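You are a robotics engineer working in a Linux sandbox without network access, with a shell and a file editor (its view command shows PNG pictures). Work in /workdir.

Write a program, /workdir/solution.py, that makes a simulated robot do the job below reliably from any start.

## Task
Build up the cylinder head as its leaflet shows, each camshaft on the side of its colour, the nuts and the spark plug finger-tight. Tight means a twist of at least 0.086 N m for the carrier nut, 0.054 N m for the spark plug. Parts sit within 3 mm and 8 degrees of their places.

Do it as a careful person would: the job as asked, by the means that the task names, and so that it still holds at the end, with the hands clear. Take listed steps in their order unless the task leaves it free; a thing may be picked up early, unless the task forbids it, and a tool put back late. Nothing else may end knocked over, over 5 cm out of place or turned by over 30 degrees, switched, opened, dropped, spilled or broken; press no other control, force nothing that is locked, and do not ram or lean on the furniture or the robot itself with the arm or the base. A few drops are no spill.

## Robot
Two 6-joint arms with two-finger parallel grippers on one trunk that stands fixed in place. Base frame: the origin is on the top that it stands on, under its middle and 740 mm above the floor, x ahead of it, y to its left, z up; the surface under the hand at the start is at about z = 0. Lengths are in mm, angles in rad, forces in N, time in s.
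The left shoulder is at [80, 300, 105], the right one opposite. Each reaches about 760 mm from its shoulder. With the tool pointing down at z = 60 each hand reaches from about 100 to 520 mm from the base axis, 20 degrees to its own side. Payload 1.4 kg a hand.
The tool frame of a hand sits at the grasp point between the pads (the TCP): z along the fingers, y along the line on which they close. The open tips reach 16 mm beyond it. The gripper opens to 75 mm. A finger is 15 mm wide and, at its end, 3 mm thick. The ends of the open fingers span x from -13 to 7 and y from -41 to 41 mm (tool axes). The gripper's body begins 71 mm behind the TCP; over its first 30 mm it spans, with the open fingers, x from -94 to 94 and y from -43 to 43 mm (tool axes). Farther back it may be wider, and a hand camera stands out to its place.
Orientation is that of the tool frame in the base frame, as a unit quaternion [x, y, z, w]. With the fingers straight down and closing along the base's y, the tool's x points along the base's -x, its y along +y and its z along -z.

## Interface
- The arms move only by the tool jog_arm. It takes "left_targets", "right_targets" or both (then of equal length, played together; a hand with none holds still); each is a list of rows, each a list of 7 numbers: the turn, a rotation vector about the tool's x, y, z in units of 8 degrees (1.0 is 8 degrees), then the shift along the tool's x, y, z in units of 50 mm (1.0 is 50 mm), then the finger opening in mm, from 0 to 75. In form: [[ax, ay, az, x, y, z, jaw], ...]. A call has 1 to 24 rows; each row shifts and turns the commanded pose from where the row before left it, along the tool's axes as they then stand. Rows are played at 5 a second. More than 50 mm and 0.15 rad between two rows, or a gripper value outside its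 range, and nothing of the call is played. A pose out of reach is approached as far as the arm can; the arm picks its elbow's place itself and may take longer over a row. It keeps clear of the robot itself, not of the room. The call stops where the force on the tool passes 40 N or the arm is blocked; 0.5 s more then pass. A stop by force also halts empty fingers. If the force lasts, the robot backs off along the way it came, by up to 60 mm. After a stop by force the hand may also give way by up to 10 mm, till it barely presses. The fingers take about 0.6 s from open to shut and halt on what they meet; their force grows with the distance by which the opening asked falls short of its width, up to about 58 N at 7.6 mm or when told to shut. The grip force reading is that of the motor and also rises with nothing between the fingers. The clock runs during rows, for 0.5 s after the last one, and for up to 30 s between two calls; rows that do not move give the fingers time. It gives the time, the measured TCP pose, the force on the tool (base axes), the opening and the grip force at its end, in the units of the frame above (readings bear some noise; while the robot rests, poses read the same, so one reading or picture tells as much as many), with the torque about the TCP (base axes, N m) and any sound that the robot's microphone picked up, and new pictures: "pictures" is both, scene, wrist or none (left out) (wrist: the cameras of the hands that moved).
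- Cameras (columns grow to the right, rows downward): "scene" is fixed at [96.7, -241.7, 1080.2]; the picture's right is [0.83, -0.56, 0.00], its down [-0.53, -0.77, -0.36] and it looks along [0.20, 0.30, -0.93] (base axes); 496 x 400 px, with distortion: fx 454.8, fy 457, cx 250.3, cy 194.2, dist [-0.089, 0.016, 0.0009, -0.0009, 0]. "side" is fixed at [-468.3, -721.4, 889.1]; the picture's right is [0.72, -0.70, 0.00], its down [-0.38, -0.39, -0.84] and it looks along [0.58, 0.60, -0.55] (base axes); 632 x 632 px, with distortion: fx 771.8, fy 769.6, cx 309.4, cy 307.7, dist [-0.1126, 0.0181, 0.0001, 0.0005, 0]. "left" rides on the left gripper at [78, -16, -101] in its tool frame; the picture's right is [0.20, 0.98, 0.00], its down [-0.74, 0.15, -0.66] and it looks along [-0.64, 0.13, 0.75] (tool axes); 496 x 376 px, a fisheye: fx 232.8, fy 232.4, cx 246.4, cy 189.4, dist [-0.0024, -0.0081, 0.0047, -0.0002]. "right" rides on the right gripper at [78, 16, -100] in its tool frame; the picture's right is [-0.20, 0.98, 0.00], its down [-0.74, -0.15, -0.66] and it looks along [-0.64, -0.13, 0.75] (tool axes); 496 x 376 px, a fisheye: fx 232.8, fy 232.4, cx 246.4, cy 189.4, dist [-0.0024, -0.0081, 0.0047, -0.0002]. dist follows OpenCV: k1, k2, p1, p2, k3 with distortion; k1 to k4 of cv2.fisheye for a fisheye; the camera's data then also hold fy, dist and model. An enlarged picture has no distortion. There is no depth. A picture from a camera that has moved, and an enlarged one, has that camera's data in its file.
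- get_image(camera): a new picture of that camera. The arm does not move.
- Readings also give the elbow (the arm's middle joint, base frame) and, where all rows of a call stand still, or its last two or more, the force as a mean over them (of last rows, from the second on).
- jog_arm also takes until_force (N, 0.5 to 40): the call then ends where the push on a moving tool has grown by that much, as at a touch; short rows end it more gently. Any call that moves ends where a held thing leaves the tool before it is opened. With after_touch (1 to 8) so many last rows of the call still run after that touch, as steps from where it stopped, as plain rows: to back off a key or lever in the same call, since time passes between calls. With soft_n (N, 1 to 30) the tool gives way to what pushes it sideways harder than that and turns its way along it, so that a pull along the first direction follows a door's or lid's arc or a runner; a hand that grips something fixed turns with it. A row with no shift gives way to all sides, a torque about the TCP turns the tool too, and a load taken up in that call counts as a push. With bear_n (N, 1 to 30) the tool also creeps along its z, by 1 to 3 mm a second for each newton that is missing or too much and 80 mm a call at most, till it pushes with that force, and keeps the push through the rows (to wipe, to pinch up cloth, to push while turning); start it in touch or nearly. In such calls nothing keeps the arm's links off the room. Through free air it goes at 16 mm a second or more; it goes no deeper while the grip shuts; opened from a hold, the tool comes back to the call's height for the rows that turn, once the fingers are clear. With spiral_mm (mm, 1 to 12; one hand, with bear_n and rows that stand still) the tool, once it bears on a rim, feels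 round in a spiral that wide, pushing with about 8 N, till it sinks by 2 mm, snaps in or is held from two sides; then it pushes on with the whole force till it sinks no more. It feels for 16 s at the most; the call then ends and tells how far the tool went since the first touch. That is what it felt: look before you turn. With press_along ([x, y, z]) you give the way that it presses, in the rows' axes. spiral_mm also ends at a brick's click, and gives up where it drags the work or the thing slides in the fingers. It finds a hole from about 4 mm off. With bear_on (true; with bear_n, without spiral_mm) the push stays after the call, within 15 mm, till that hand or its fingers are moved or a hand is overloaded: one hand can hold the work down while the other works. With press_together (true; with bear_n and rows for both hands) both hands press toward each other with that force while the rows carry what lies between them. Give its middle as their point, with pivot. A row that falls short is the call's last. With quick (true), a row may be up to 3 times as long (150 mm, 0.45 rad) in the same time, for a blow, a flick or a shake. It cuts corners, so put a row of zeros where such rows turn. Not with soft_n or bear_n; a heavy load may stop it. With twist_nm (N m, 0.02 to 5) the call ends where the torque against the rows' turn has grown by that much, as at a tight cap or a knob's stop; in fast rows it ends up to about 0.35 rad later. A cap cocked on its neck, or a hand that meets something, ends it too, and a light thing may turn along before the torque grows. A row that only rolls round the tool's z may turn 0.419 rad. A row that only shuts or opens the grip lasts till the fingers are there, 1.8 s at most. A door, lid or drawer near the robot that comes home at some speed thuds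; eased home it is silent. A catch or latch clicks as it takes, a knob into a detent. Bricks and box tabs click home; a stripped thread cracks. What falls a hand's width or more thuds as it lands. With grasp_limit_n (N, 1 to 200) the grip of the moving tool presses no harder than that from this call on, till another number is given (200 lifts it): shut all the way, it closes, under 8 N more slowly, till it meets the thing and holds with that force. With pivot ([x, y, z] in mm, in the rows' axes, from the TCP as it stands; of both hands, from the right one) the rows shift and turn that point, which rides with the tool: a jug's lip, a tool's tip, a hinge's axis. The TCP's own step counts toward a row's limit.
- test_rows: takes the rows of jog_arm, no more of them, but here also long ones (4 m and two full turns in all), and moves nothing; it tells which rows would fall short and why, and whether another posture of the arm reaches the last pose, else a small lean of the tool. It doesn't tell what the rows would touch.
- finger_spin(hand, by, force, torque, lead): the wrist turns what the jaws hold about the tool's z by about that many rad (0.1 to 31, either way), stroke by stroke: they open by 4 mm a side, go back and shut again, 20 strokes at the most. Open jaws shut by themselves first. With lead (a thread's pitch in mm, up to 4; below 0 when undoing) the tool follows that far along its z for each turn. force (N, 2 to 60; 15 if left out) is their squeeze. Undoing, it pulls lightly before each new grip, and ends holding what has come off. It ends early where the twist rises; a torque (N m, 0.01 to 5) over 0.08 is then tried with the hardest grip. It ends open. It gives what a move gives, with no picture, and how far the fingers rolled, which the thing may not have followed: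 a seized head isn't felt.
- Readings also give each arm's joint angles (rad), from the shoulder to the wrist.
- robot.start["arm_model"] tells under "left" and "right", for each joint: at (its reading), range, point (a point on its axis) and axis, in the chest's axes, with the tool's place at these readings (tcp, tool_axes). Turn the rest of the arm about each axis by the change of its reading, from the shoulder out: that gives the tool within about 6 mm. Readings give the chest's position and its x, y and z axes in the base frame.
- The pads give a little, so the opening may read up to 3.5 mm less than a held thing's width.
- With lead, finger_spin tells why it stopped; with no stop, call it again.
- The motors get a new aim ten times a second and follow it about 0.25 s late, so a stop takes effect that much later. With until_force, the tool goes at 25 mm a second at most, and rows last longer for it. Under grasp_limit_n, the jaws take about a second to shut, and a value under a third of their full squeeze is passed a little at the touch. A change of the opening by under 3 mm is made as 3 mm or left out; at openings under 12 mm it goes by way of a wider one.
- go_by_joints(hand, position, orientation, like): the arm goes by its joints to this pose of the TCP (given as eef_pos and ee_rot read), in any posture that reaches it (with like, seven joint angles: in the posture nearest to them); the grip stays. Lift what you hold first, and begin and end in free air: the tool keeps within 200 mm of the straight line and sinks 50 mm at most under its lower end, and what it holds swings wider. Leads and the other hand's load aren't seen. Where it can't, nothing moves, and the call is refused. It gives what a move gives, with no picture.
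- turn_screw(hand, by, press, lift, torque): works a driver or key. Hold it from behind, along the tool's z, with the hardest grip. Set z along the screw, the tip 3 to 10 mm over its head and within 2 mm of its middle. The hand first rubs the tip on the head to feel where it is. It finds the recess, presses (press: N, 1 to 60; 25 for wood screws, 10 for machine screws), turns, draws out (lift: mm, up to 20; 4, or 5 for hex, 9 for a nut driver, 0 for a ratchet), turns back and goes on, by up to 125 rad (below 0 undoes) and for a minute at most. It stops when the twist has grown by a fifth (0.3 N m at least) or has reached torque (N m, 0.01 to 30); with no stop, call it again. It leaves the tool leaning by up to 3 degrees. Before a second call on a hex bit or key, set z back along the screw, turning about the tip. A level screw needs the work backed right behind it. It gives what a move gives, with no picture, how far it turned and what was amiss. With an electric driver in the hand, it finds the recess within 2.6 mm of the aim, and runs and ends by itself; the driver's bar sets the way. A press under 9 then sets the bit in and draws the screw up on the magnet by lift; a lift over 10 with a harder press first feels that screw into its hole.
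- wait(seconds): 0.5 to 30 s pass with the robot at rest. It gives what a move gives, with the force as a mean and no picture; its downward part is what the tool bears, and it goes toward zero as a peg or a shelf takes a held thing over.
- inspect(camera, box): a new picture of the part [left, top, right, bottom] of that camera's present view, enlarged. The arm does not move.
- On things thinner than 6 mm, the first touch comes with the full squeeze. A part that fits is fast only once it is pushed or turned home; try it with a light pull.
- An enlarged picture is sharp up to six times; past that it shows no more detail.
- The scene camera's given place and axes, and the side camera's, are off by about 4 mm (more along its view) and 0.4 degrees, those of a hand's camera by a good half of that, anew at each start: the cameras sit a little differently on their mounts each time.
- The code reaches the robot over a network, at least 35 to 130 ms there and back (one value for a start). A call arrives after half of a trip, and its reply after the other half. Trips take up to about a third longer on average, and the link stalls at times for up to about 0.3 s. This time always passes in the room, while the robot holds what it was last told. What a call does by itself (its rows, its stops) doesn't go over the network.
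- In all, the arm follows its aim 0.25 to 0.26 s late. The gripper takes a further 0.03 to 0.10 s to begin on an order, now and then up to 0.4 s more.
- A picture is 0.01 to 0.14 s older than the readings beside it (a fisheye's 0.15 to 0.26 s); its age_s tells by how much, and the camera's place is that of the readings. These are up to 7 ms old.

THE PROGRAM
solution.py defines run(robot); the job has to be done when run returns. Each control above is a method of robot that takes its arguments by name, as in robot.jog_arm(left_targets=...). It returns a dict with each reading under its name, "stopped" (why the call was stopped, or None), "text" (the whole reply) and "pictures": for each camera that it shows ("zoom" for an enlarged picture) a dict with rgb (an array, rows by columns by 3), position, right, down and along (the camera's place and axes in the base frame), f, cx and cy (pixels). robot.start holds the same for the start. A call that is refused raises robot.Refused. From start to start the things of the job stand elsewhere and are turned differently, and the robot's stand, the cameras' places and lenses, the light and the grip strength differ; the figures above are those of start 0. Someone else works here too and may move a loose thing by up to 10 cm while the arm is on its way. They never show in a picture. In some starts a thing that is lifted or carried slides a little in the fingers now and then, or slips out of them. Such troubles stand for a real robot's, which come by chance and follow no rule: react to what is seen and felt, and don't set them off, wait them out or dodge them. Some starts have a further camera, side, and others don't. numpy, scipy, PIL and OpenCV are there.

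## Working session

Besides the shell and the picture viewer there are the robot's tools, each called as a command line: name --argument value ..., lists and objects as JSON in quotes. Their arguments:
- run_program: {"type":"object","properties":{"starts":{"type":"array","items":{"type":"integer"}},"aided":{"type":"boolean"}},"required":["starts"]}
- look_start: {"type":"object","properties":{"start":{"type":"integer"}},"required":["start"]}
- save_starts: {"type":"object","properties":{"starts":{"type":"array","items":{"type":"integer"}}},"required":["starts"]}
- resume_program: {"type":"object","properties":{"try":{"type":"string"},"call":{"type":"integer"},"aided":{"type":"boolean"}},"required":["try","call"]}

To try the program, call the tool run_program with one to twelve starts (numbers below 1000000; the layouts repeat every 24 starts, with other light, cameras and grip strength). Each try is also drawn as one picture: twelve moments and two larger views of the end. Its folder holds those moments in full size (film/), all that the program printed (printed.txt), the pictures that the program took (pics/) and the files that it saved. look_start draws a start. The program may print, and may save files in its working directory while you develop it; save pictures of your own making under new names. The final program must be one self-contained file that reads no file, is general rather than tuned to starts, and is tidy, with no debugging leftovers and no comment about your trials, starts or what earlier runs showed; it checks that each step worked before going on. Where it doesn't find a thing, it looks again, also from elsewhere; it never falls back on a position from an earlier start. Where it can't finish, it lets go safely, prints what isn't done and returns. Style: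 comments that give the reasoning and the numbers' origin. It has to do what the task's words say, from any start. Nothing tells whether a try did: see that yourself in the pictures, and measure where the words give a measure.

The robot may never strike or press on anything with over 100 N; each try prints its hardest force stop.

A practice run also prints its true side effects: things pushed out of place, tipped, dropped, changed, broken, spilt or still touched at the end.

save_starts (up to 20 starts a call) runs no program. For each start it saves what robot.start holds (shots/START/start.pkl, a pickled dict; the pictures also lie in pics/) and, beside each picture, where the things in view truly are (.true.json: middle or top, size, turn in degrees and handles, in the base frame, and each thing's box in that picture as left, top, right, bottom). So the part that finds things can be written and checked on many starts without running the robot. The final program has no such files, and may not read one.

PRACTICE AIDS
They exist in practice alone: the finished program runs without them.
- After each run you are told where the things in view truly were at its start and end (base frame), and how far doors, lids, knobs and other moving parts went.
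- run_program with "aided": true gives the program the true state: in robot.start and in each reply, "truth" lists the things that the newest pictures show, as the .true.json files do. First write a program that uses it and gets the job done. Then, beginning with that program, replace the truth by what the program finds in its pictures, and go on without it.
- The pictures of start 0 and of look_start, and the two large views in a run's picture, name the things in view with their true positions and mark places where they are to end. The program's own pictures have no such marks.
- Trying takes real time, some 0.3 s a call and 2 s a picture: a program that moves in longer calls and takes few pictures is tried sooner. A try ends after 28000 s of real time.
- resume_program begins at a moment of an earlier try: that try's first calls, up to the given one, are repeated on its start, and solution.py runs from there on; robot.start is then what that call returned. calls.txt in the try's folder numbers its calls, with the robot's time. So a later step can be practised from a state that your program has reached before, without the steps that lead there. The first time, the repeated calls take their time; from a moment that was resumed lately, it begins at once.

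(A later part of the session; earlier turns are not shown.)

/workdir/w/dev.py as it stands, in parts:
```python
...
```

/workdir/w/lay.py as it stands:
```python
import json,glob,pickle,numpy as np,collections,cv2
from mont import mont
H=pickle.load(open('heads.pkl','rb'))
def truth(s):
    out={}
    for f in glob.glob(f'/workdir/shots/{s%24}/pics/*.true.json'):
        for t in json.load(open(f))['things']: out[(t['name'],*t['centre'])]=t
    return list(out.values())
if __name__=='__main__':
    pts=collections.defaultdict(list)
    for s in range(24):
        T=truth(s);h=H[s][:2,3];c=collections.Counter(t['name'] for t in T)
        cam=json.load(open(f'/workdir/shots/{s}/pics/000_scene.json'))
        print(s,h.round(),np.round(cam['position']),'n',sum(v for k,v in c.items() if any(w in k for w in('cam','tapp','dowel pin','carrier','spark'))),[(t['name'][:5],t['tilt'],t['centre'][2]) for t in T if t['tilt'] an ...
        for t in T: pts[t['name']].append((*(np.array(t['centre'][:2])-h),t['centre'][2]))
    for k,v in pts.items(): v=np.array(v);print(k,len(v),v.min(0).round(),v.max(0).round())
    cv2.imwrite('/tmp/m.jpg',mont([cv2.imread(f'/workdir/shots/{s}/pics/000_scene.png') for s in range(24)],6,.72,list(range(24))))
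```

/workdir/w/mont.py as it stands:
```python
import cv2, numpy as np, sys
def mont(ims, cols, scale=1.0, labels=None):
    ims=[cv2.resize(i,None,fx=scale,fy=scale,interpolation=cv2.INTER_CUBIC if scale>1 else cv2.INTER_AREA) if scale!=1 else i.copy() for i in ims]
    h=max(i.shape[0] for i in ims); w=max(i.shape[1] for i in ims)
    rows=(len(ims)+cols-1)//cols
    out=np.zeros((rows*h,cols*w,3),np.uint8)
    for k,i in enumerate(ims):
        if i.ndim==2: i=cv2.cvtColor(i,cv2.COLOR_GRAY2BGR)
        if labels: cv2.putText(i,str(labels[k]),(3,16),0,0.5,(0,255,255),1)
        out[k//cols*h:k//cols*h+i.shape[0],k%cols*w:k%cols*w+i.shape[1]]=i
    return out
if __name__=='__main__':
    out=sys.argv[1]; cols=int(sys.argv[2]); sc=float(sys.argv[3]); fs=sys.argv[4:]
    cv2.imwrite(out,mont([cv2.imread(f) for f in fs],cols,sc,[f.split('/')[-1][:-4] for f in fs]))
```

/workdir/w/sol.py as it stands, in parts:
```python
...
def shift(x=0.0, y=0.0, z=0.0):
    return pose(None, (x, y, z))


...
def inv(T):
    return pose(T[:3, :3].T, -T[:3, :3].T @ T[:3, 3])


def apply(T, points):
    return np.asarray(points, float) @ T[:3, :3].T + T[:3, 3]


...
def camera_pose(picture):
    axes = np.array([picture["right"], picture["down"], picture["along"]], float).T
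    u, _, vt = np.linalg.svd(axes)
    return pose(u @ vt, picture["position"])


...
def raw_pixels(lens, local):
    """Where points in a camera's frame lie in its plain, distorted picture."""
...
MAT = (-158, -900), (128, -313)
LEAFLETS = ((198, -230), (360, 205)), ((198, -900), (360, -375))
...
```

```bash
        arm, head = self.arm, self.world.head
        view = arm.look(point, radius)
        view.screens += self.world.screens(head=False)
        if reach:
            support, seen, _ = search(view, HEAD, [head], reach, lambda T: doubt(T, [3, 3, 3, 0.01, 0.01, 0.01]),
                                      HEAD_MIDDLE, False, 2)[0]
        else:
            seen, _ = fit([view], HEAD, head, doubt(head, [1, 1, 1, 0.003, 0.003, 0.003], arm.pose),
                          (1.5, 1.0, 0.6, 0.4, 0.3))
            support = view.support(HEAD, seen)[0]
        show(view, [(HEAD, seen)], f"head {support:.2f}")  # DEV
        log("   head", support, view.support(HEAD, seen)[1], apply(head @ inv(seen), point) - point)  # DEV
        if support < 0.45:
            if reach:
                raise Trouble("the head is not made out")
            return self.register(apply(head, HEAD_MIDDLE), 105, 6)
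        arm.bias = head @ inv(seen) @ arm.bias

    def examine(self, part, reach, seat=None):
        """Measure where a part is. One that is not there is struck off."""
        arm, kind, before = self.arm, part.kind, part.pose
        view = arm.look(part.middle, kind.radius + reach + 5)
        view.screens += self.world.screens(part)
        on_head = self.world.on_head(part)
        tilt = 0.05 if kind is CAMSHAFT or on_head and kind is not NUT else 0.005
        support, part.pose = locate(view, kind, before, reach, 5.0 if kind is CAMSHAFT and reach > 6 else 2.0, tilt)
        show(view, [(kind.shape, part.pose)], f"part {support:.2f}")  # DEV
        log("   part", support, part.middle - apply(before, kind.middle), to_step(inv(before) @ part.pose)[3:] / DEG)  # DEV
        if support < kind.least:
            self.world.lose(part, part.middle)
            raise Trouble(f"the {kind.name} is not where it was")
        if seat is not None and not kind.long:
            # A picture hardly tells how far off a small part is, but it is on the seat's axis.
            eye = view.camera[:3, 3]
            ray = part.middle - eye
            slide = ray * (ray[:2] @ (seat[:2, 3] - eye[:2]) / (ray[:2] @ ray[:2]) - 1)
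            if norm(slide) < 7:
                part.pose = shift(*slide) @ part.pose
        elif not on_head and kind is not CAMSHAFT:
            # It stands at a known height; what seems otherwise is the arm's error.
            fix = shift(z=apply(before, kind.middle)[2] - part.middle[2])
            arm.bias, part.pose = fix @ arm.bias, fix @ part.pose

    def confirm(self, part, seat):
        """Measure how a part that the hand has let go of lies on the head."""
        self.register(part.middle, 75)
        self.examine(part, 5, seat)
        log("  confirm", part.kind.name, offset(part, seat)[0], offset(part, seat)[1] / DEG)  # DEV

    def check_hold(self, fresh=False):
        """Make sure that the part is in the fingers, and measure how; it may have slid."""
        arm = self.arm
        for reach in (3, 10):
            if arm.gap < 4:
                break
            support, hold, as_was = locate_held(arm, reach)
            log("   held", support, as_was, arm.gap, to_step(shift(z=-10) @ hold @ inv(arm.hold) @ shift(z=10)) * [1, 1, 1, 57, 57, 57])  # DEV
            if support > arm.part.kind.least:
                # The first measure, against the plain table, is the better one unless it clearly fails.
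                if fresh or support > as_was + 0.12:
                    arm.hold = hold
                return
        if arm.gap < 4:
            raise Trouble(f"the {arm.part.kind.name} has slipped out")

    # -- handling ----------------------------------------------------------------------------
    def fetch(self, part, seat):
        """Take a part, unless a close look first shows that it has to be planned again."""
        station = Plan(self.world, self.arms, part, seat).taking()
        arm, kind, grasp = station.arm, part.kind, station.grasp
        log(" fetch", kind.name, part.middle.round(), arm.name, "grasp", kind.grasps.index(grasp), station.cost, station.total)  # DEV
        if not arm.calibrated:
            return self.use(arm)
        self.use(arm)
        part.pose, arm.jaw = station.place, station.opening
        self.go(hover(kind, part.pose, part.pose @ grasp.pose))
        if self.world.on_head(part):
            self.register(apply(self.world.head, HEAD_MIDDLE), 105, 5)
        self.examine(part, 14)
        change = to_step(inv(station.place @ grasp.pose) @ part.pose @ grasp.pose)
        if norm(change[:3]) > 7 or norm(change[3:]) > 6 * DEG:
            return
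        T = part.pose @ grasp.pose
        above = shift(z=overhead(kind, part.pose, T)) @ T
        arm.move(above)
        arm.settle(above, TIPS, 1.5, 4.0, 1.5 * DEG, 2.5 * DEG)
        self.examine(part, 4)
        T = part.pose @ grasp.pose
        above = shift(z=overhead(kind, part.pose, T)) @ T
        arm.settle(above, TIPS, 1.2, 4.0, 1.5 * DEG, 2.5 * DEG)
        arm.move(shift(z=1) @ T, 6.0, False)
        if arm.error(T, TIPS)[2] < -5:
            raise Trouble(f"the fingers landed on something by the {kind.name}")
        arm.settle(T, TIPS, 1.2, 0.9, 1.5 * DEG, 2.5 * DEG, 5)
        arm.grip(0)
        log("   grasp", arm.error(T, TIPS)[:3], "gap", arm.gap, arm.reply[arm.name + "_grip_force"])  # DEV
        if not -3.6 < arm.gap - grasp.width < 2.5:             # the pads give by up to 3.5 mm
            arm.release(station.opening)
            raise Trouble(f"the fingers did not close on the {kind.name} as planned")
        # The jaws have centred the part and squared it to themselves.
        arm.hold = from_step(to_step(inv(arm.pose) @ T) * (1, 0, 1, 0, 1, 0)) @ inv(grasp.pose)
        arm.part, part.misses = part, 0
        self.world.parts.remove(part)
        self.rise(station.site.rise)
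        self.check_hold(fresh=True)

    def aim(self, place):
        """Bring the held part to a pose just over the head, by what the camera sees of the head."""
        arm, kind = self.arm, self.arm.part.kind
        self.register(apply(self.world.head, HEAD_MIDDLE), 105, 5)
        self.check_hold()
        goal, point = place @ inv(arm.hold), arm.hold[:3, 3]
        turn = 0.35 * DEG if kind.long else 2 * DEG             # 0.4 mm at a carrier's stud holes
        arm.move(shift(z=2) @ goal, 6.0)
        for _ in range(4):
            arm.settle(goal, point, 0.35, 1.2, 1.0 * DEG, turn, 10)
            self.register(place[:3, 3] - 8 * EZ, max(62, kind.radius + 10))
            error = arm.error(goal, point)
            log("   aim", error[:3], error[3:] / DEG)  # DEV
            if norm(error[:2]) < 0.5 and abs(error[5]) < 1.3 * turn:
                break

    def lower(self, place, start, enough):
        """Let the held part down from start mm over a pose. Tells whether it came to within enough of it."""
        arm = self.arm
        goal, point = place @ inv(arm.hold), arm.hold[:3, 3]
        for z in np.arange(start - 3.5, -20, -3.5):
            arm.move(shift(z=z) @ goal, 6.0, False)
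            height = -arm.error(goal, point)[2]
            log("    z", z, -arm.error(goal, point)[:3], arm.reply[arm.name + "_ft_force"])  # DEV
            # The arm gives 2 mm to the newton: 3 mm is a touch, 11 mm a push that a chamfer turns aside.
            if height - z > (3.0 if height < enough else 11.0):
                break
        return height < enough

    def let_go(self, opening):
        arm, part = self.arm, self.arm.part
        part.pose = arm.pose @ arm.hold
        arm.part = None
        self.world.parts.append(part)
        arm.release(opening)
        self.rise(overhead(part.kind, part.pose, arm.pose) + 3)

    def deliver(self, seat):
        """Put the held part into its seat or, failing that, down where it can be taken better."""
        arm, part, kind = self.arm, self.arm.part, self.arm.part.kind
        part.pose = arm.pose @ arm.hold if kind is not CAMSHAFT else part.pose
        plan = Plan(self.world, self.arms, part, seat)
        station = plan.delivery(arm, Grasp(inv(arm.hold), arm.gap + 1.5), direct=part.misses < 5)
        log(" deliver", "seat" if station.site is plan.goal else station.place[:3, 3].round(), station.cost, station.stroke / DEG, camshaft_roll(station.place) / DEG)  # DEV
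        if station.site is not plan.goal:
            self.go(shift(z=20) @ station.place @ inv(arm.hold))
            self.check_hold()
            arm.move(shift(z=8) @ station.place @ inv(arm.hold), 6.0)
            self.lower(station.place, 8.0, 5.0)
            self.let_go(station.opening + 2)
            part.pose = station.place
            return
        place = shift(z=-plan.end * (not kind.thread)) @ station.place
        start = kind.entry + 2.5 - (place[2, 3] - seat[2, 3])
        if norm((arm.pose @ arm.hold)[:3, 3] - place[:3, 3]) > start + 20:
            self.go(shift(z=start + 20) @ place @ inv(arm.hold))
        # The picture is least sure along its line of sight, so later tries are spread that way.
        along = unit((place[:3, 3] - arm.camera[:3, 3]) * (1, 1, 0))
        place = shift(*along * (0, 0, 0.7, -0.7, 0, 1.3, -1.3)[part.misses % 7]) @ place
        self.aim(shift(z=start) @ place)
        if not self.lower(place, start, 1.8):
            part.misses += 1
            arm.move(shift(z=start + 6) @ place @ inv(arm.hold), 6.0, False)
            raise Trouble(f"the {kind.name} did not go in")
        if station.stroke:
            # The thread only catches under a light push, and has to before the part is let go.
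            self.turn(place, arm.hold, (-3.0, 0), (-3.4, station.stroke))
        self.let_go(station.opening)
        self.confirm(part, seat)

    def turn(self, place, hold, start, end, jaw=None):
        """Turn the hand about a part's axis, between two (height, clockwise angle) pairs."""
        arm = self.arm
        marks = np.linspace(start, end, int(abs(end[1] - start[1]) / (7.9 * DEG)) + 2)[1:]
        path = [arm.joints_for(place @ shift(z=z) @ rot_z(-angle) @ inv(hold), 0.01) for z, angle in marks]
        if any(q is None for q in path):
            raise Trouble("the wrist cannot make the stroke")
        arm.follow(path, free=arm.gap > 17 and jaw is None, jaw=jaw)

    def tighten(self, part, seat):
        """Screw a part home stroke by stroke, till it is down and resists."""
        station = Plan(self.world, self.arms, part, seat).screwing()
        arm, kind, place, stroke = station.arm, part.kind, station.place, station.stroke
        log(" tighten", arm.name, "grasp", kind.grasps.index(station.grasp), station.cost, stroke / DEG)  # DEV
        self.use(arm)
        travel, pitch = kind.thread
        hold, lead = inv(station.grasp.pose), pitch * stroke / (2 * np.pi)
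        height = offset(part, seat)[0][2]
        arm.jaw = opening = station.opening + 2               # room for a nut's corners
        T = shift(z=height) @ place @ station.grasp.pose
        above = shift(z=overhead(kind, part.pose, T)) @ T
        self.go(shift(z=8) @ above)
        self.register(apply(self.world.head, HEAD_MIDDLE), 105, 5)
        arm.move(above, 6.0)
        arm.settle(above, hold[:3, 3], 1.2, 3.0, 2 * DEG, 3 * DEG)
        arm.move(T, 6.0, False)
        firm = 0
        for count in range(int(2 * travel / lead) + 6):
            arm.settle(shift(z=height) @ place @ inv(hold), hold[:3, 3], 1.3, 1.3, 2 * DEG, 4 * DEG, 4)
            if count % 5 == 4 or firm:
                part.pose = shift(z=height) @ place
                self.confirm(part, seat)
                height = max(offset(part, seat)[0][2], 0.0)
                if firm >= 2:
                    break
            press = 3.0 if height > travel - pitch else 0.5
            # Near the end the stroke is made in short steps, to feel the twist rise before the jaws slip.
            marks = np.linspace((height - press, 0), (height - press - lead, stroke),
                                2 if height > lead + 0.7 else round(stroke / (15 * DEG)) + 1)
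            for start, end in zip(marks, marks[1:]):
                self.turn(place, hold, start, end, jaw=0 if arm.jaw else None)
                firm += arm.reply[arm.name + "_moment"][2] > TIGHT_MOMENT
                log("    turn", count, height, end[1] / DEG, -arm.error(place @ shift(z=end[0]) @ rot_z(-end[1]) @ inv(hold), hold[:3, 3])[:3], "M", arm.reply[arm.name + "_moment"][2], "gap", arm.gap)  # DEV
                if firm >= 2:
                    break
            if arm.gap < 4:
                raise Trouble(f"the fingers lost the {kind.name}")
            height = max(height - lead, 0.0)
            arm.release(opening)
            self.turn(place, hold, (height, end[1]), (height, 0))
        part.tight = firm >= 2 and height < 1.2
        self.rise(overhead(kind, part.pose, arm.pose) + 3)
        if not part.tight:
            raise Trouble(f"the {kind.name} did not screw home")

    def recover(self):
        """After a step has failed: note what the hand holds, get it into free air and know its command."""
        arm = self.arm
        if arm is None:
            return
        if not arm.sure:
            self.rise(25)
            arm.anchor()
        if arm.part and arm.gap < 4:
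            self.world.lose(arm.part, arm.pose[:3, 3])
            arm.part = None
        if not arm.part:
            if arm.jaw == 0:
                arm.release(max(arm.gap + 9, 20))
            self.rise(25)

    # -- the steps ---------------------------------------------------------------------------
    def advance(self, kind, colour, seat):
        """Make the next move toward filling a seat. Tells whether it is filled."""
        world = self.world
        if self.arm and self.arm.part:
            return self.deliver(seat)
        if not self.find(lambda: world.loose(kind, colour), 30):
            raise Trouble(f"no {kind.name} is to be found")
        part = min(world.loose(kind, colour),
                   key=lambda p: (not world.on_head(p), p.tries // 3, norm(p.middle - seat[:3, 3])))
        away, angle = offset(part, seat)
        # Half of the 3 mm and 8 degrees that the task allows is left for the measure's own error.
        if kind.thread and norm(away[:2]) < 3 and away[2] < kind.thread[0] + 2:
            part.seated = part.tight
            if not part.tight:
                self.tighten(part, seat)
        elif norm(away[:2]) < 2.0 and abs(away[2]) < 1.5 and angle < 4.5 * DEG:
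            part.seated = True
        else:
            part.tries += 1
            self.fetch(part, seat)
        if part.seated:
            part.pose = seat @ shift(*away[:2]) if kind.long else seat
        return part.seated

    def install(self, step):
        kind, colour, seat = step
        log("STEP", len(self.done), kind.name)  # DEV
        for _ in range(30):
            try:
                if self.advance(kind, colour, self.world.head @ seat):
                    return self.done.append(step)
            except Trouble as trouble:
                log("TROUBLE", str(trouble))  # DEV
                self.recover()
        raise Trouble(f"the {kind.name} could not be fitted")
E
cd w; python3 - <<'E'
from ed import sub
sub('40','''    def follow(self, path, free=True):
        """Move through joint angles, a row each. In free air the dead bands are learnt."""
        before = self.q
''','''    def follow(self, path, free=True, jaw=None):
        """Move through joint angles, a row each, the jaws first. In free air the dead bands are learnt."""
        before, waiting = self.q, []
        if jaw is not None:
            self.jaw, waiting = jaw, [self.command] * 2
''')
sub('40',"self.play(commands + commands[-1:] * 2","self.play(waiting + commands + commands[-1:] * 2")
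sub('40','''    def relax(self):
        """Command the middle of every dead band, so that the arm bears on nothing."""
        self.play([self.q + self.centre])

    def grip(self, opening, **options):
        self.play([self.command] * 2, [opening] * 2, **options)
''','''    def grip(self, opening):
        self.play([self.command] * 2, [opening] * 2)

    def release(self, opening):
        """Open the jaws, but first command the middle of every dead band, so that the arm does not spring."""
        self.play([self.q + self.centre] * 4, [self.jaw] * 2 + [opening] * 2)
''')
sub('40',"self.play(self, commands" if 0 else "def play(self, commands, jaws=None, **options):","def play(self, commands, jaws=None):")
sub('40',"rows[k:k + 24]}, **options)","rows[k:k + 24]})")
sub('55',"        self.seated = False","        self.seated = self.tight = False\n        self.tries = self.misses = 0              # how often it was gone for, and did not go in")
sub('55',"RACK = Kind(","CAMSHAFT_ANY_ROLL = camshaft_shape(2.0, any_roll=True)\nRACK = Kind(")
sub('65','''    def likeliest(self):''','''    def discount(self, places):
        """Places that were tried for count for less, even if they were not seen, so that the search moves on."""
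        self.chances[norm(self.places[:, None] - places).min(axis=1) < 1] *= 0.6

    def likeliest(self):''')
sub('65','''        self.parts = [p for p in self.parts if p is not part]
''','''        # The plug is only found by its stand, which may have been moved with it.
        self.parts = [p for p in self.parts if p is not part and not (part.kind is PLUG and p.kind is STAND)]
''')
E
cat > dev.py <<'E'
"""development wrapper: logging, overlays, snapshots"""
import sys,pickle,time,os,io,re,glob,traceback
sys.path.insert(0,'/workdir/w')
os.environ.setdefault('OMP_NUM_THREADS','1')
import numpy as np,cv2,viz,sol
cv2.setNumThreads(1)
np.set_printoptions(precision=1,suppress=True,linewidth=200)
class Rec:
    def __init__(s,robot): s.r=robot;s.start=robot.start;s.Refused=robot.Refused;s.n=0;s.clock=0;s.f=open('rec.pkl','wb');s.wait=0
    def __getattr__(s,name):
        def call(**k):
            s.n+=1;t=time.time()
            try: r=getattr(s.r,name)(**k)
            except s.r.Refused as e: log('REFUSED',name,str(e)[:200]);raise
            s.wait+=time.time()-t;s.clock=r.get('clock',s.clock)
            pickle.dump((s.n,name,k,{a:b for a,b in r.items() if a!='pictures'}),s.f);s.f.flush()
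            if r.get('stopped') : log('STOPPED',r['stopped'])
            if name!='test_rows':
                for l in r['text'].split('\n'):
                    if re.search('sound|hear|thud|click|crack|reach|short',l): log('TEXT',l[:200])
            return r
        return call
R=[None];N=[0];F=[None];T0=time.time()
def fmt(a): return f'{a:.2f}' if isinstance(a,(float,np.floating)) else re.sub(r'\s+',' ',str(a)).replace('[ ','[') if not isinstance(a,str) else a
def log(*a):
    if a[0]=='  paint': return
    if F[0] is None: F[0]=open('log.txt','w')
    F[0].write(f'{R[0].n if R[0] else 0} '+' '.join(map(fmt,a))+'\n');F[0].flush()
def show(view,items,label=''):
    os.makedirs('dbg',exist_ok=True);n=R[0].n
    cv2.imwrite(f'dbg/{n:04d}_{label.split()[0]}.jpg',viz.draw(view,items,1.2,f'{n} {label}'),[1,85])
    pickle.dump((dict(rgb=cv2.imencode('.png',view.rgb)[1],f=view.f,cx=view.centre[0],cy=view.centre[1]),view.camera,[T for _,T in items]),open(f'dbg/{n:04d}.pkl','wb')) if KEEP and label.split()[0] in KEEP else None
KEEP=()
sol.log,sol.show=log,show
def table(robot):
    t={'robot':robot}
    for k in sol.KINDS: t[k.name]=k;t[k.name+'.shape']=k.shape
    return t
def dump(job,name):
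    ids={id(v):k for k,v in table(job.robot).items()};ids.update({id(s):('step',i) for i,s in enumerate(sol.STEPS)})
    class P(pickle.Pickler):
        def persistent_id(s,o): return ids.get(id(o))
    with open(name,'wb') as f: P(f).dump((job,job.robot.n))
def load(name,robot):
    t=table(robot)
    class U(pickle.Unpickler):
        def persistent_load(s,k): return sol.STEPS[k[1]] if isinstance(k,tuple) else t[k]
    return U(open(name,'rb')).load()
def snap(job):
    os.makedirs('snap',exist_ok=True)
    for a in job.arms: a.reply={k:v for k,v in a.reply.items() if k!='pictures'}
    dump(job,f'snap/{job.robot.n}.pkl');log('SNAP',f'clock {job.robot.clock:.0f} real {time.time()-T0:.0f} cpu {time.process_time():.0f}')
def start(robot,resume=None):
    r=R[0]=Rec(robot)
    if not resume:
        pickle.dump(robot.start,open('start.pkl','wb'));return sol.Job(r)
    run=os.path.dirname(os.path.dirname(resume));r.start=pickle.load(open(run+'/start.pkl','rb'));pickle.dump(r.start,open('start.pkl','wb'))
    job,r.n=load(resume,r);return job
def number(): return int(re.search(r'start(\d+)',os.getcwd())[1])
def main(robot,resume=None,steps=15):
    job=start(robot,resume)
    try:
        if not resume:
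            job.begin();snap(job)
            import dettest;log('SURVEY',dettest.compare(job.world,number()))
        while len(job.done)<steps:
            job.install(sol.STEPS[len(job.done)]);snap(job)
        if steps==15: job.park()
        msg='END ok'
    except Exception as e: msg='END FAIL '+(str(e) if isinstance(e,sol.Trouble) else traceback.format_exc()[-700:])
    log(msg);print(msg,len(job.done),f'calls {job.robot.n} real {time.time()-T0:.0f} cpu {time.process_time():.0f}')
E
cd ..; ./build.sh; cat > solution.py <<'E'
import sys; sys.path.insert(0,'/workdir/w')
import dev
def run(robot): dev.main(robot,steps=2)
E
python3 -c "
import sys;sys.path.insert(0,'w');import sol,final"; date
```

```text
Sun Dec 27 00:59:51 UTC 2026
```

run_program --starts '[0,8,12]'

```text
start 0: the program ran to its end; ended at 71 s after 36 calls; force stops 0; side effects: none; picture: runs/026_start0/film.png
truly, at the start (base frame, mm): blue inlet camshaft middle [490.0, 107.0, 18.0], turned -109.0 degrees; red exhaust camshaft middle [371.0, 313.0, 34.0], turned -95.0 degrees; bucket tappet middle [577.0, 384.0, 11.0], turned 123.0 degrees; bucket tappet middle [173.0, 110.0, 11.0], turned 6.0 degrees; bucket tappet middle [214.0, 401.0, 11.0], turned 178.0 degrees; bucket tappet middle [278.0, 384.0, 11.0], turned -106.0 degrees; dowel pin middle [321.0, -3.0, 12.0], turned -107.0 degrees; cam carrier middle [637.0, -156.0, 9.0], turned -88.0 degrees; dowel pin middle [255.0, -98.0, 12.0], turned -17.0 degrees; cam carrier middle [162.0, -38.0, 9.0], turned -27.0 degrees; carrier nut middle [162.0, -196.0, 6.0], turned -83.0 degrees; carrier nut middle [248.0, 128.0, 6.0], turned -142.0 degrees; carrier nut middle [407.0, -32.0, 6.0], turned -116.0 degrees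; carrier nut middle [202.0, 233.0, 6.0], turned 136.0 degrees; spark plug middle [498.0, -82.0, 48.0], turned -101.0 degrees; double sliding gear middle [370.0, -330.0, 29.0], turned -90.0 degrees
truly, at the end (base frame, mm): blue inlet camshaft middle [490.0, 107.0, 18.0], turned -109.0 degrees; red exhaust camshaft middle [371.0, 313.0, 34.0], turned -95.0 degrees; bucket tappet middle [577.0, 384.0, 11.0], turned 123.0 degrees; bucket tappet middle [173.0, 110.0, 11.0], turned 6.0 degrees; bucket tappet middle [214.0, 401.0, 11.0], turned 178.0 degrees; bucket tappet middle [278.0, 384.0, 11.0], turned -106.0 degrees; dowel pin middle [321.0, -3.0, 12.0], turned -107.0 degrees; cam carrier middle [637.0, -156.0, 9.0], turned -88.0 degrees; dowel pin middle [255.0, -98.0, 12.0], turned -17.0 degrees; cam carrier middle [162.0, -38.0, 9.0], turned -27.0 degrees; carrier nut middle [162.0, -196.0, 6.0], turned -83.0 degrees; carrier nut middle [248.0, 128.0, 6.0], turned -142.0 degrees; carrier nut middle [407.0, -32.0, 6.0], turned -116.0 degrees; carrier nut middle [202.0, 233.0, 6.0], turned 136.0 degrees; spark plug middle [498.0, -82.0, 48.0], turned -101.0 degrees; camshaft rest middle [412.0, 302.0, 16.0], turned -95.0 degrees
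END FAIL Traceback (most recent call last):
  File "/workdir/w/dev.py", line 65, in main
    import dettest;log('SURVEY',dettest.compare(job.world,number()))
    ^^^^^^^^^^^^^^
  File "/workdir/w/dettest.py", line 4, in <module>
    from lay import truth
  File "/workdir/w/lay.py", line 3, in <module>
    H=pickle.load(open('heads.pkl','rb'))
                  ~~~~^^^^^^^^^^^^^^^^^^
FileNotFoundError: [Errno 2] No such file or directory: 'heads.pkl'
 0 calls 36 real 57 cpu 29

start 8: the program ran to its end; ended at 172 s after 73 calls; force stops 0; side effects: none; picture: runs/026_start8/film.png
truly, at the start (base frame, mm): blue inlet camshaft middle [408.0, 583.0, 34.0], turned -91.0 degrees; red exhaust camshaft middle [142.0, 580.0, 18.0], turned -123.0 degrees; bucket tappet middle [129.0, 415.0, 11.0], turned -154.0 degrees; bucket tappet middle [532.0, 572.0, 11.0], turned 158.0 degrees; bucket tappet middle [486.0, 642.0, 11.0], turned 162.0 degrees; bucket tappet middle [248.0, 385.0, 11.0], turned 170.0 degrees; dowel pin middle [267.0, 134.0, 12.0], turned 27.0 degrees; cam carrier middle [384.0, 229.0, 9.0], turned 112.0 degrees; dowel pin middle [414.0, 477.0, 12.0], turned 97.0 degrees; cam carrier middle [161.0, 182.0, 9.0], turned 156.0 degrees; carrier nut middle [568.0, 97.0, 6.0], turned 92.0 degrees; carrier nut middle [536.0, 148.0, 6.0], turned -67.0 degrees; carrier nut middle [423.0, 139.0, 6.0], turned 51.0 degrees; carrier nut middle [243.0, 283.0, 6.0], turned -54.0 degrees; spark plug middle [487.0, 142.0, 48.0], turned -90.0 degrees; gearbox mainshaft middle [365.0, -200.0, 104.0], turned -90.0 degrees
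truly, at the end (base frame, mm): blue inlet camshaft middle [408.0, 583.0, 34.0], turned -91.0 degrees; red exhaust camshaft middle [142.0, 580.0, 18.0], turned -123.0 degrees; bucket tappet middle [129.0, 415.0, 11.0], turned -154.0 degrees; bucket tappet middle [532.0, 572.0, 11.0], turned 158.0 degrees; bucket tappet middle [486.0, 642.0, 11.0], turned 162.0 degrees; bucket tappet middle [248.0, 385.0, 11.0], turned 170.0 degrees; dowel pin middle [267.0, 134.0, 12.0], turned 27.0 degrees; cam carrier middle [384.0, 229.0, 9.0], turned 112.0 degrees; dowel pin middle [414.0, 477.0, 12.0], turned 97.0 degrees; cam carrier middle [161.0, 182.0, 9.0], turned 156.0 degrees; carrier nut middle [568.0, 97.0, 6.0], turned 92.0 degrees; carrier nut middle [536.0, 148.0, 6.0], turned -67.0 degrees; carrier nut middle [423.0, 139.0, 6.0], turned 51.0 degrees; carrier nut middle [243.0, 283.0, 6.0], turned -54.0 degrees; spark plug middle [487.0, 142.0, 48.0], turned -90.0 degrees; camshaft rest middle [366.0, 575.0, 16.0], turned -91.0 degrees
END FAIL Traceback (most recent call last):
  File "/workdir/w/dev.py", line 65, in main
    import dettest;log('SURVEY',dettest.compare(job.world,number()))
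    ^^^^^^^^^^^^^^
  File "/workdir/w/dettest.py", line 4, in <module>
    from lay import truth
  File "/workdir/w/lay.py", line 3, in <module>
    H=pickle.load(open('heads.pkl','rb'))
                  ~~~~^^^^^^^^^^^^^^^^^^
FileNotFoundError: [Errno 2] No such file or directory: 'heads.pkl'
 0 calls 73 real 127 cpu 76

start 12: the program ran to its end; ended at 141 s after 70 calls; force stops 0; side effects: none; picture: runs/026_start12/film.png
truly, at the start (base frame, mm): blue inlet camshaft middle [483.0, 610.0, 34.0], turned -91.0 degrees; red exhaust camshaft middle [399.0, 611.0, 34.0], turned -91.0 degrees; bucket tappet middle [125.0, 532.0, 11.0], turned 146.0 degrees; bucket tappet middle [502.0, 411.0, 11.0], turned 85.0 degrees; bucket tappet middle [83.0, 592.0, 11.0], turned -175.0 degrees; bucket tappet middle [132.0, 329.0, 11.0], turned -2.0 degrees; dowel pin middle [270.0, 177.0, 12.0], turned 102.0 degrees; cam carrier middle [345.0, 244.0, 9.0], turned -80.0 degrees; dowel pin middle [486.0, 308.0, 12.0], turned -15.0 degrees; cam carrier middle [211.0, 435.0, 9.0], turned -178.0 degrees; carrier nut middle [230.0, 295.0, 6.0], turned 154.0 degrees; carrier nut middle [453.0, 229.0, 6.0], turned 103.0 degrees; carrier nut middle [206.0, 245.0, 6.0], turned 41.0 degrees; carrier nut middle [521.0, 306.0, 6.0], turned -176.0 degrees; spark plug middle [429.0, 108.0, 48.0], turned -95.0 degrees; gearbox mainshaft middle [365.0, -200.0, 104.0], turned -90.0 degrees
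truly, at the end (base frame, mm): blue inlet camshaft middle [483.0, 610.0, 34.0], turned -91.0 degrees; red exhaust camshaft middle [399.0, 611.0, 34.0], turned -91.0 degrees; bucket tappet middle [125.0, 532.0, 11.0], turned 146.0 degrees; bucket tappet middle [502.0, 411.0, 11.0], turned 85.0 degrees; bucket tappet middle [83.0, 592.0, 11.0], turned -175.0 degrees; bucket tappet middle [132.0, 329.0, 11.0], turned -2.0 degrees; dowel pin middle [270.0, 177.0, 12.0], turned 102.0 degrees; cam carrier middle [345.0, 244.0, 9.0], turned -80.0 degrees; dowel pin middle [486.0, 308.0, 12.0], turned -15.0 degrees; cam carrier middle [211.0, 435.0, 9.0], turned -178.0 degrees; carrier nut middle [230.0, 295.0, 6.0], turned 154.0 degrees; carrier nut middle [453.0, 229.0, 6.0], turned 103.0 degrees; carrier nut middle [206.0, 245.0, 6.0], turned 41.0 degrees; carrier nut middle [521.0, 306.0, 6.0], turned -176.0 degrees; spark plug middle [429.0, 108.0, 48.0], turned -95.0 degrees; cylinder head leaflet middle [657.0, 459.0, 133.0], turned -87.0 degrees
END FAIL Traceback (most recent call last):
  File "/workdir/w/dev.py", line 65, in main
    import dettest;log('SURVEY',dettest.compare(job.world,number()))
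    ^^^^^^^^^^^^^^
  File "/workdir/w/dettest.py", line 4, in <module>
    from lay import truth
  File "/workdir/w/lay.py", line 3, in <module>
    H=pickle.load(open('heads.pkl','rb'))
                  ~~~~^^^^^^^^^^^^^^^^^^
FileNotFoundError: [Errno 2] No such file or directory: 'heads.pkl'
 0 calls 70 real 90 cpu 45
```

```bash
cd /workdir; sed -i "s#open('heads.pkl'#open('/workdir/w/heads.pkl'#" w/lay.py; cut -c1-150 runs/026_start8/log.txt | grep -v found; grep found runs/026_start8/log.txt | tail -6; grep offsets runs/026_start*/log.txt; cd w; cat > benchviz.py <<'E'
import pickle,cv2,numpy as np,sys
from sol import *
from mont import mont
H=pickle.load(open('heads.pkl','rb'));H[2]=shift(318,320)
ims=[];S=list(map(int,sys.argv[1:]))
for s in S:
    st=pickle.load(open(f'../shots/{s}/start.pkl','rb'));p=st['pictures']['side'];C=camera_pose(p);im=p['rgb'][:,:,::-1].copy();h=shift(*H[s][:2,3])
    for (x0,y0),(x1,y1) in LEAFLETS:
        P=np.array([(x0,y0,0),(x1-7,y0,270),(x1-7,y1,270),(x0,y1,0)])
        cv2.polylines(im,[raw_pixels(p,apply(inv(C)@h,P)).round().astype(np.int32)],True,(255,0,255))
    (x0,y0),(x1,y1)=MAT;P=np.array([(x0,y0,0),(x1,y0,0),(x1,y1,0),(x0,y1,0)]);cv2.polylines(im,[raw_pixels(p,apply(inv(C)@h,P)).round().astype(np.int32)],True,(0,255,255))
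    ims.append(im)
cv2.imwrite('/tmp/m.jpg',mont(ims,4,.75,S))
E
python3 benchviz.py 0 1 2 5 8 12 17 20
```

```text
10 head scene 0.85 [363.3 378.6] 0.08 0.38
25  cal left True 0.87 [11.4 6.8 3.6 -1.3 -3.2 5.9]
28  cal left True 0.88 [1.1 -0.7 0.2 -0.2 -0.5 -0.1]
31  cal left True 0.88 [-0.4 -0.3 0.2 0. 0.1 -0.1]
34  cal left True 0.73 [0.8 0.8 3. -0. -0.2 0.1]
34  offsets [-1.9 -6.5 12.5 44.1 -23.2 107.9] head [352.2 386.9] -0.16
37  look left [444. 459. 10.] 47.97
40  look left [108. 428. 10.] 44.08
44  look left [441. 96. 10.] 23.38
47  look left [590. 633. 10.] 19.60
50  look left [618. 81. 10.] 18.85
54  look left [377. 473. 10.] 18.35
58  look left [350. 284. 10.] 13.56
61  look left [108. 168. 10.] 12.17
64  look left [266. 95. 10.] 11.61
67  look left [349. 473. 10.] 10.63
70  look left [377. 284. 10.] 8.08
73  look left [108. 468. 10.] 7.79
73 SNAP clock 172 real 127 cpu 76
73 END FAIL Traceback (most recent call last):
  File "/workdir/w/dev.py", line 65, in main
    import dettest;log('SURVEY',dettest.compare(job.world,number()))
    ^^^^^^^^^^^^^^
  File "/workdir/w/dettest.py", line 4, in <module>
    from lay import truth
  File "/workdir/w/lay.py", line 3, in <module>
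    H=pickle.load(open('heads.pkl','rb'))
                  ~~~~^^^^^^^^^^^^^^^^^^
FileNotFoundError: [Errno 2] No such file or directory: 'heads.pkl'

20  found nut  [532. 147. 6.] 0.65 1.00
20  found nut  [564. 97. 5.] 0.63 1.00
20  found nut  [421. 139. 6.] 0.63 1.00
20  found dowel brass [266. 134. 12.] 0.86 1.00
40  found tappet  [116. 422. 11.] 0.75 1.00
54  found dowel brass [402. 483. 12.] 0.69 1.00
runs/026_start0/log.txt:36  offsets [0.7 -12. 10.1 -5.2 -15.9 5.7] head [366.2 133.2] 0.19
runs/026_start12/log.txt:33  offsets [5.9 -13.2 12. -10. 41.9 -8.1] head [365.7 374.9] -0.37
runs/026_start8/log.txt:34  offsets [-1.9 -6.5 12.5 44.1 -23.2 107.9] head [352.2 386.9] -0.16
```

View /tmp/m.jpg

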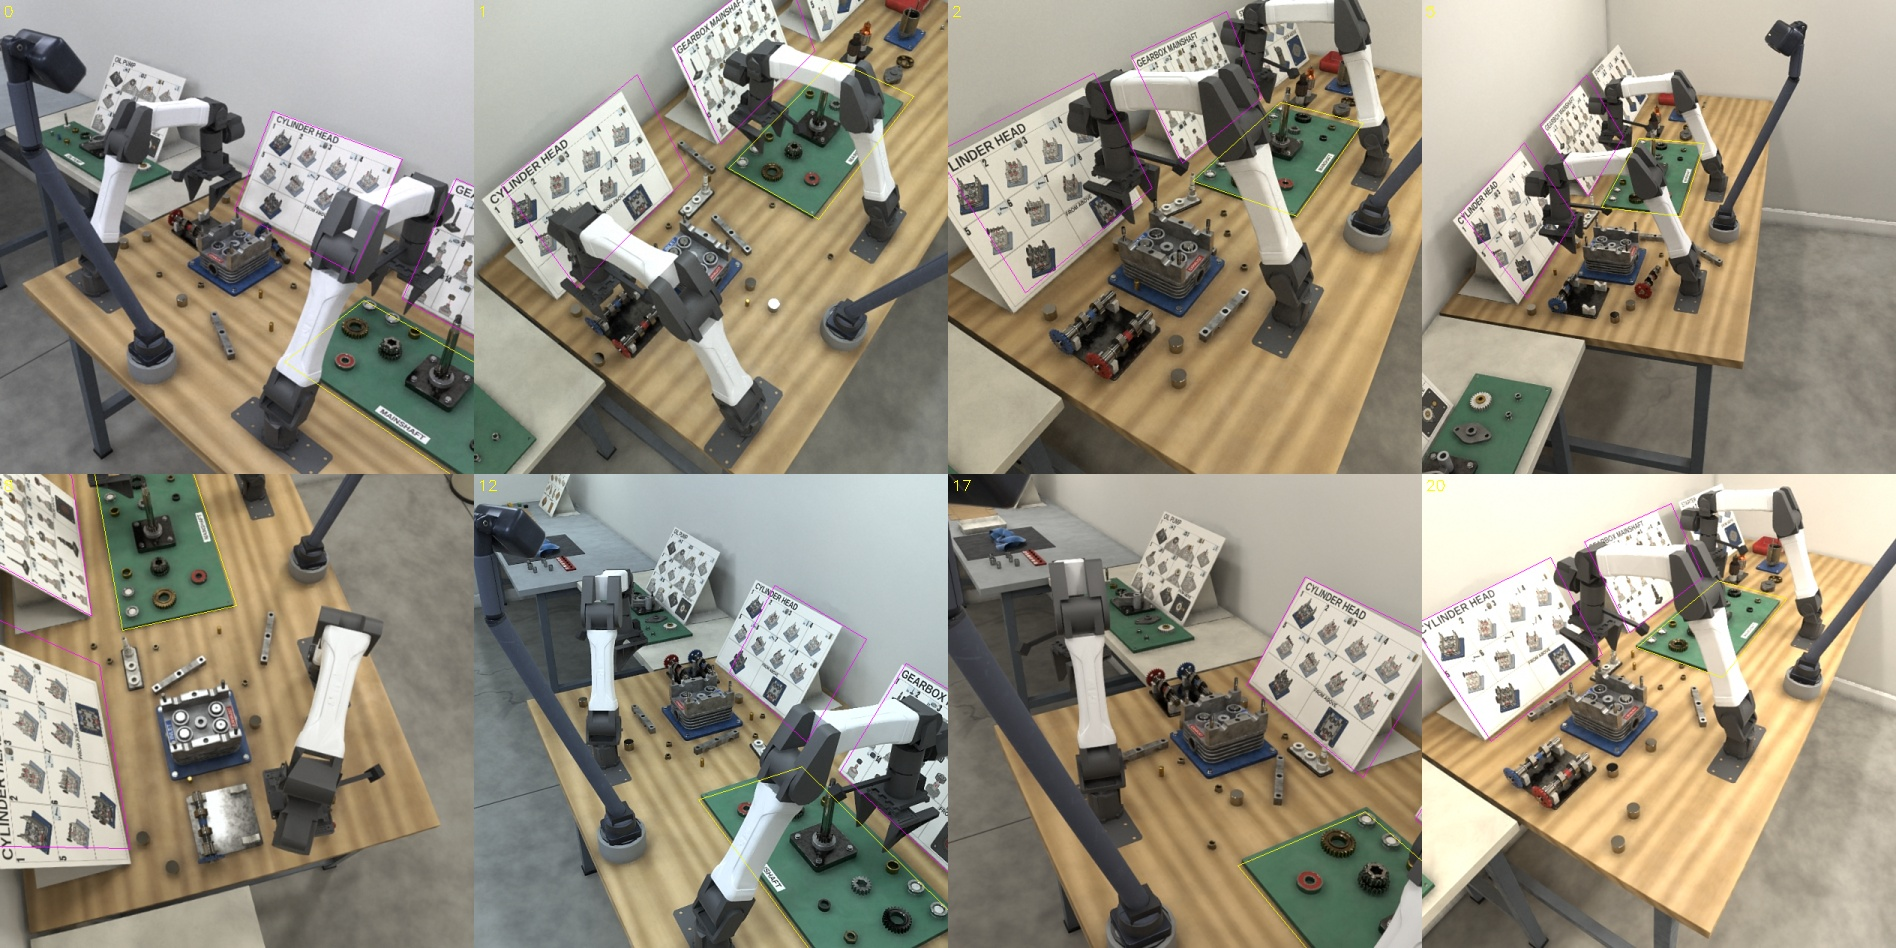

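```bash
cd /workdir; python3 - <<'E'
import pickle,numpy as np
for s in range(24):
    st=pickle.load(open(f'shots/{s}/start.pkl','rb'));print(s,st['arm_model']['left']['point'][0],st['chest position'],end=' ')
E
cd runs/026_start8; grep -c found log.txt; ls dbg pics | head -70 | tr '\n' ' '; python3 ../../w/mont.py /tmp/m.jpg 4 .75 dbg/00{25,28,31,34,37,40,47,54,67,73}*.jpg pics/*zoom.png 2>/dev/null; python3 - <<'E'
import sys;sys.path.insert(0,'/workdir/w')
from mont import *;import glob
fs=sorted(glob.glob('dbg/*.jpg'));fs=fs[:6]+[fs[7],fs[9],fs[13],fs[15]];z=sorted(glob.glob('pics/*zoom.png'))[1:11]
cv2.imwrite('/tmp/m.jpg',mont([cv2.resize(cv2.imread(f),None,fx=.64,fy=.64,interpolation=cv2.INTER_AREA) for f in fs]+[cv2.resize(cv2.imread(f),None,fx=.76,fy=.76,interpolation=cv2.INTER_AREA) for f in z],5))
E
```

```text
0 [60.0, 300.0, -40.9] [0.0, -0.1, 105.1] 1 [60.0, 300.0, -40.9] [0.1, 0.1, 105.0] 2 [60.0, 300.0, -40.9] [0.1, -0.0, 105.2] 3 [60.0, 300.0, -40.9] [0.2, 0.0, 104.9] 4 [60.0, 300.0, -40.9] [0.1, 0.1, 105.0] 5 [60.0, 300.0, -40.9] [0.2, 0.1, 104.9] 6 [60.0, 300.0, -40.9] [0.2, 0.1, 105.0] 7 [60.0, 300.0, -40.9] [-0.2, 0.2, 104.9] 8 [60.0, 300.0, -40.9] [0.0, -0.1, 104.9] 9 [60.0, 300.0, -40.9] [0.1, -0.0, 105.0] 10 [60.0, 300.0, -40.9] [-0.1, 0.2, 104.9] 11 [60.0, 300.0, -40.9] [0.1, 0.0, 105.1] 12 [60.0, 300.0, -40.9] [-0.0, -0.1, 105.0] 13 [60.0, 300.0, -40.9] [0.1, -0.1, 104.9] 14 [60.0, 300.0, -40.9] [0.1, -0.0, 104.9] 15 [60.0, 300.0, -40.9] [0.0, 0.0, 105.0] 16 [60.0, 300.0, -40.9] [0.1, -0.2, 105.1] 17 [60.0, 300.0, -40.9] [0.0, -0.0, 105.2] 18 [60.0, 300.0, -40.9] [-0.0, 0.0, 104.9] 19 [60.0, 300.0, -40.9] [-0.0, 0.1, 105.1] 20 [60.0, 300.0, -40.9] [0.1, -0.1, 105.1] 21 [60.0, 300.0, -40.9] [-0.1, 0.1, 105.0] 22 [60.0, 300.0, -40.9] [-0.1, 0.0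, 105.0] 23 [60.0, 300.0, -40.9] [-0.1, -0.1, 105.1] 16
dbg: 0025_cal.jpg 0028_cal.jpg 0031_cal.jpg 0034_cal.jpg 0037_find.jpg 0040_find.jpg 0044_find.jpg 0047_find.jpg 0050_find.jpg 0054_find.jpg 0058_find.jpg 0061_find.jpg 0064_find.jpg 0067_find.jpg 0070_find.jpg 0073_find.jpg  pics: 000_left.json 000_left.png 000_right.json 000_right.png 000_scene.json 000_scene.png 000_side.json 000_side.png 011_scene.json 011_scene.png 012_zoom.json 012_zoom.png 013_zoom.json 013_zoom.png 014_zoom.json 014_zoom.png 015_zoom.json 015_zoom.png 016_zoom.json 016_zoom.png 017_zoom.json 017_zoom.png 018_zoom.json 018_zoom.png 019_zoom.json 019_zoom.png 020_zoom.json 020_zoom.png 021_zoom.json 021_zoom.png 022_zoom.json 022_zoom.png 027_zoom.json 027_zoom.png 028_zoom.json 028_zoom.png 032_zoom.json 032_zoom.png 036_zoom.json 036_zoom.png 039_zoom.json 039_zoom.png 043_zoom.json 043_zoom.png 047_zoom.json 047_zoom.png 053_zoom.json 053_zoom.png 057_zoom.json 057_zoom.png 061_zoom.json 
```

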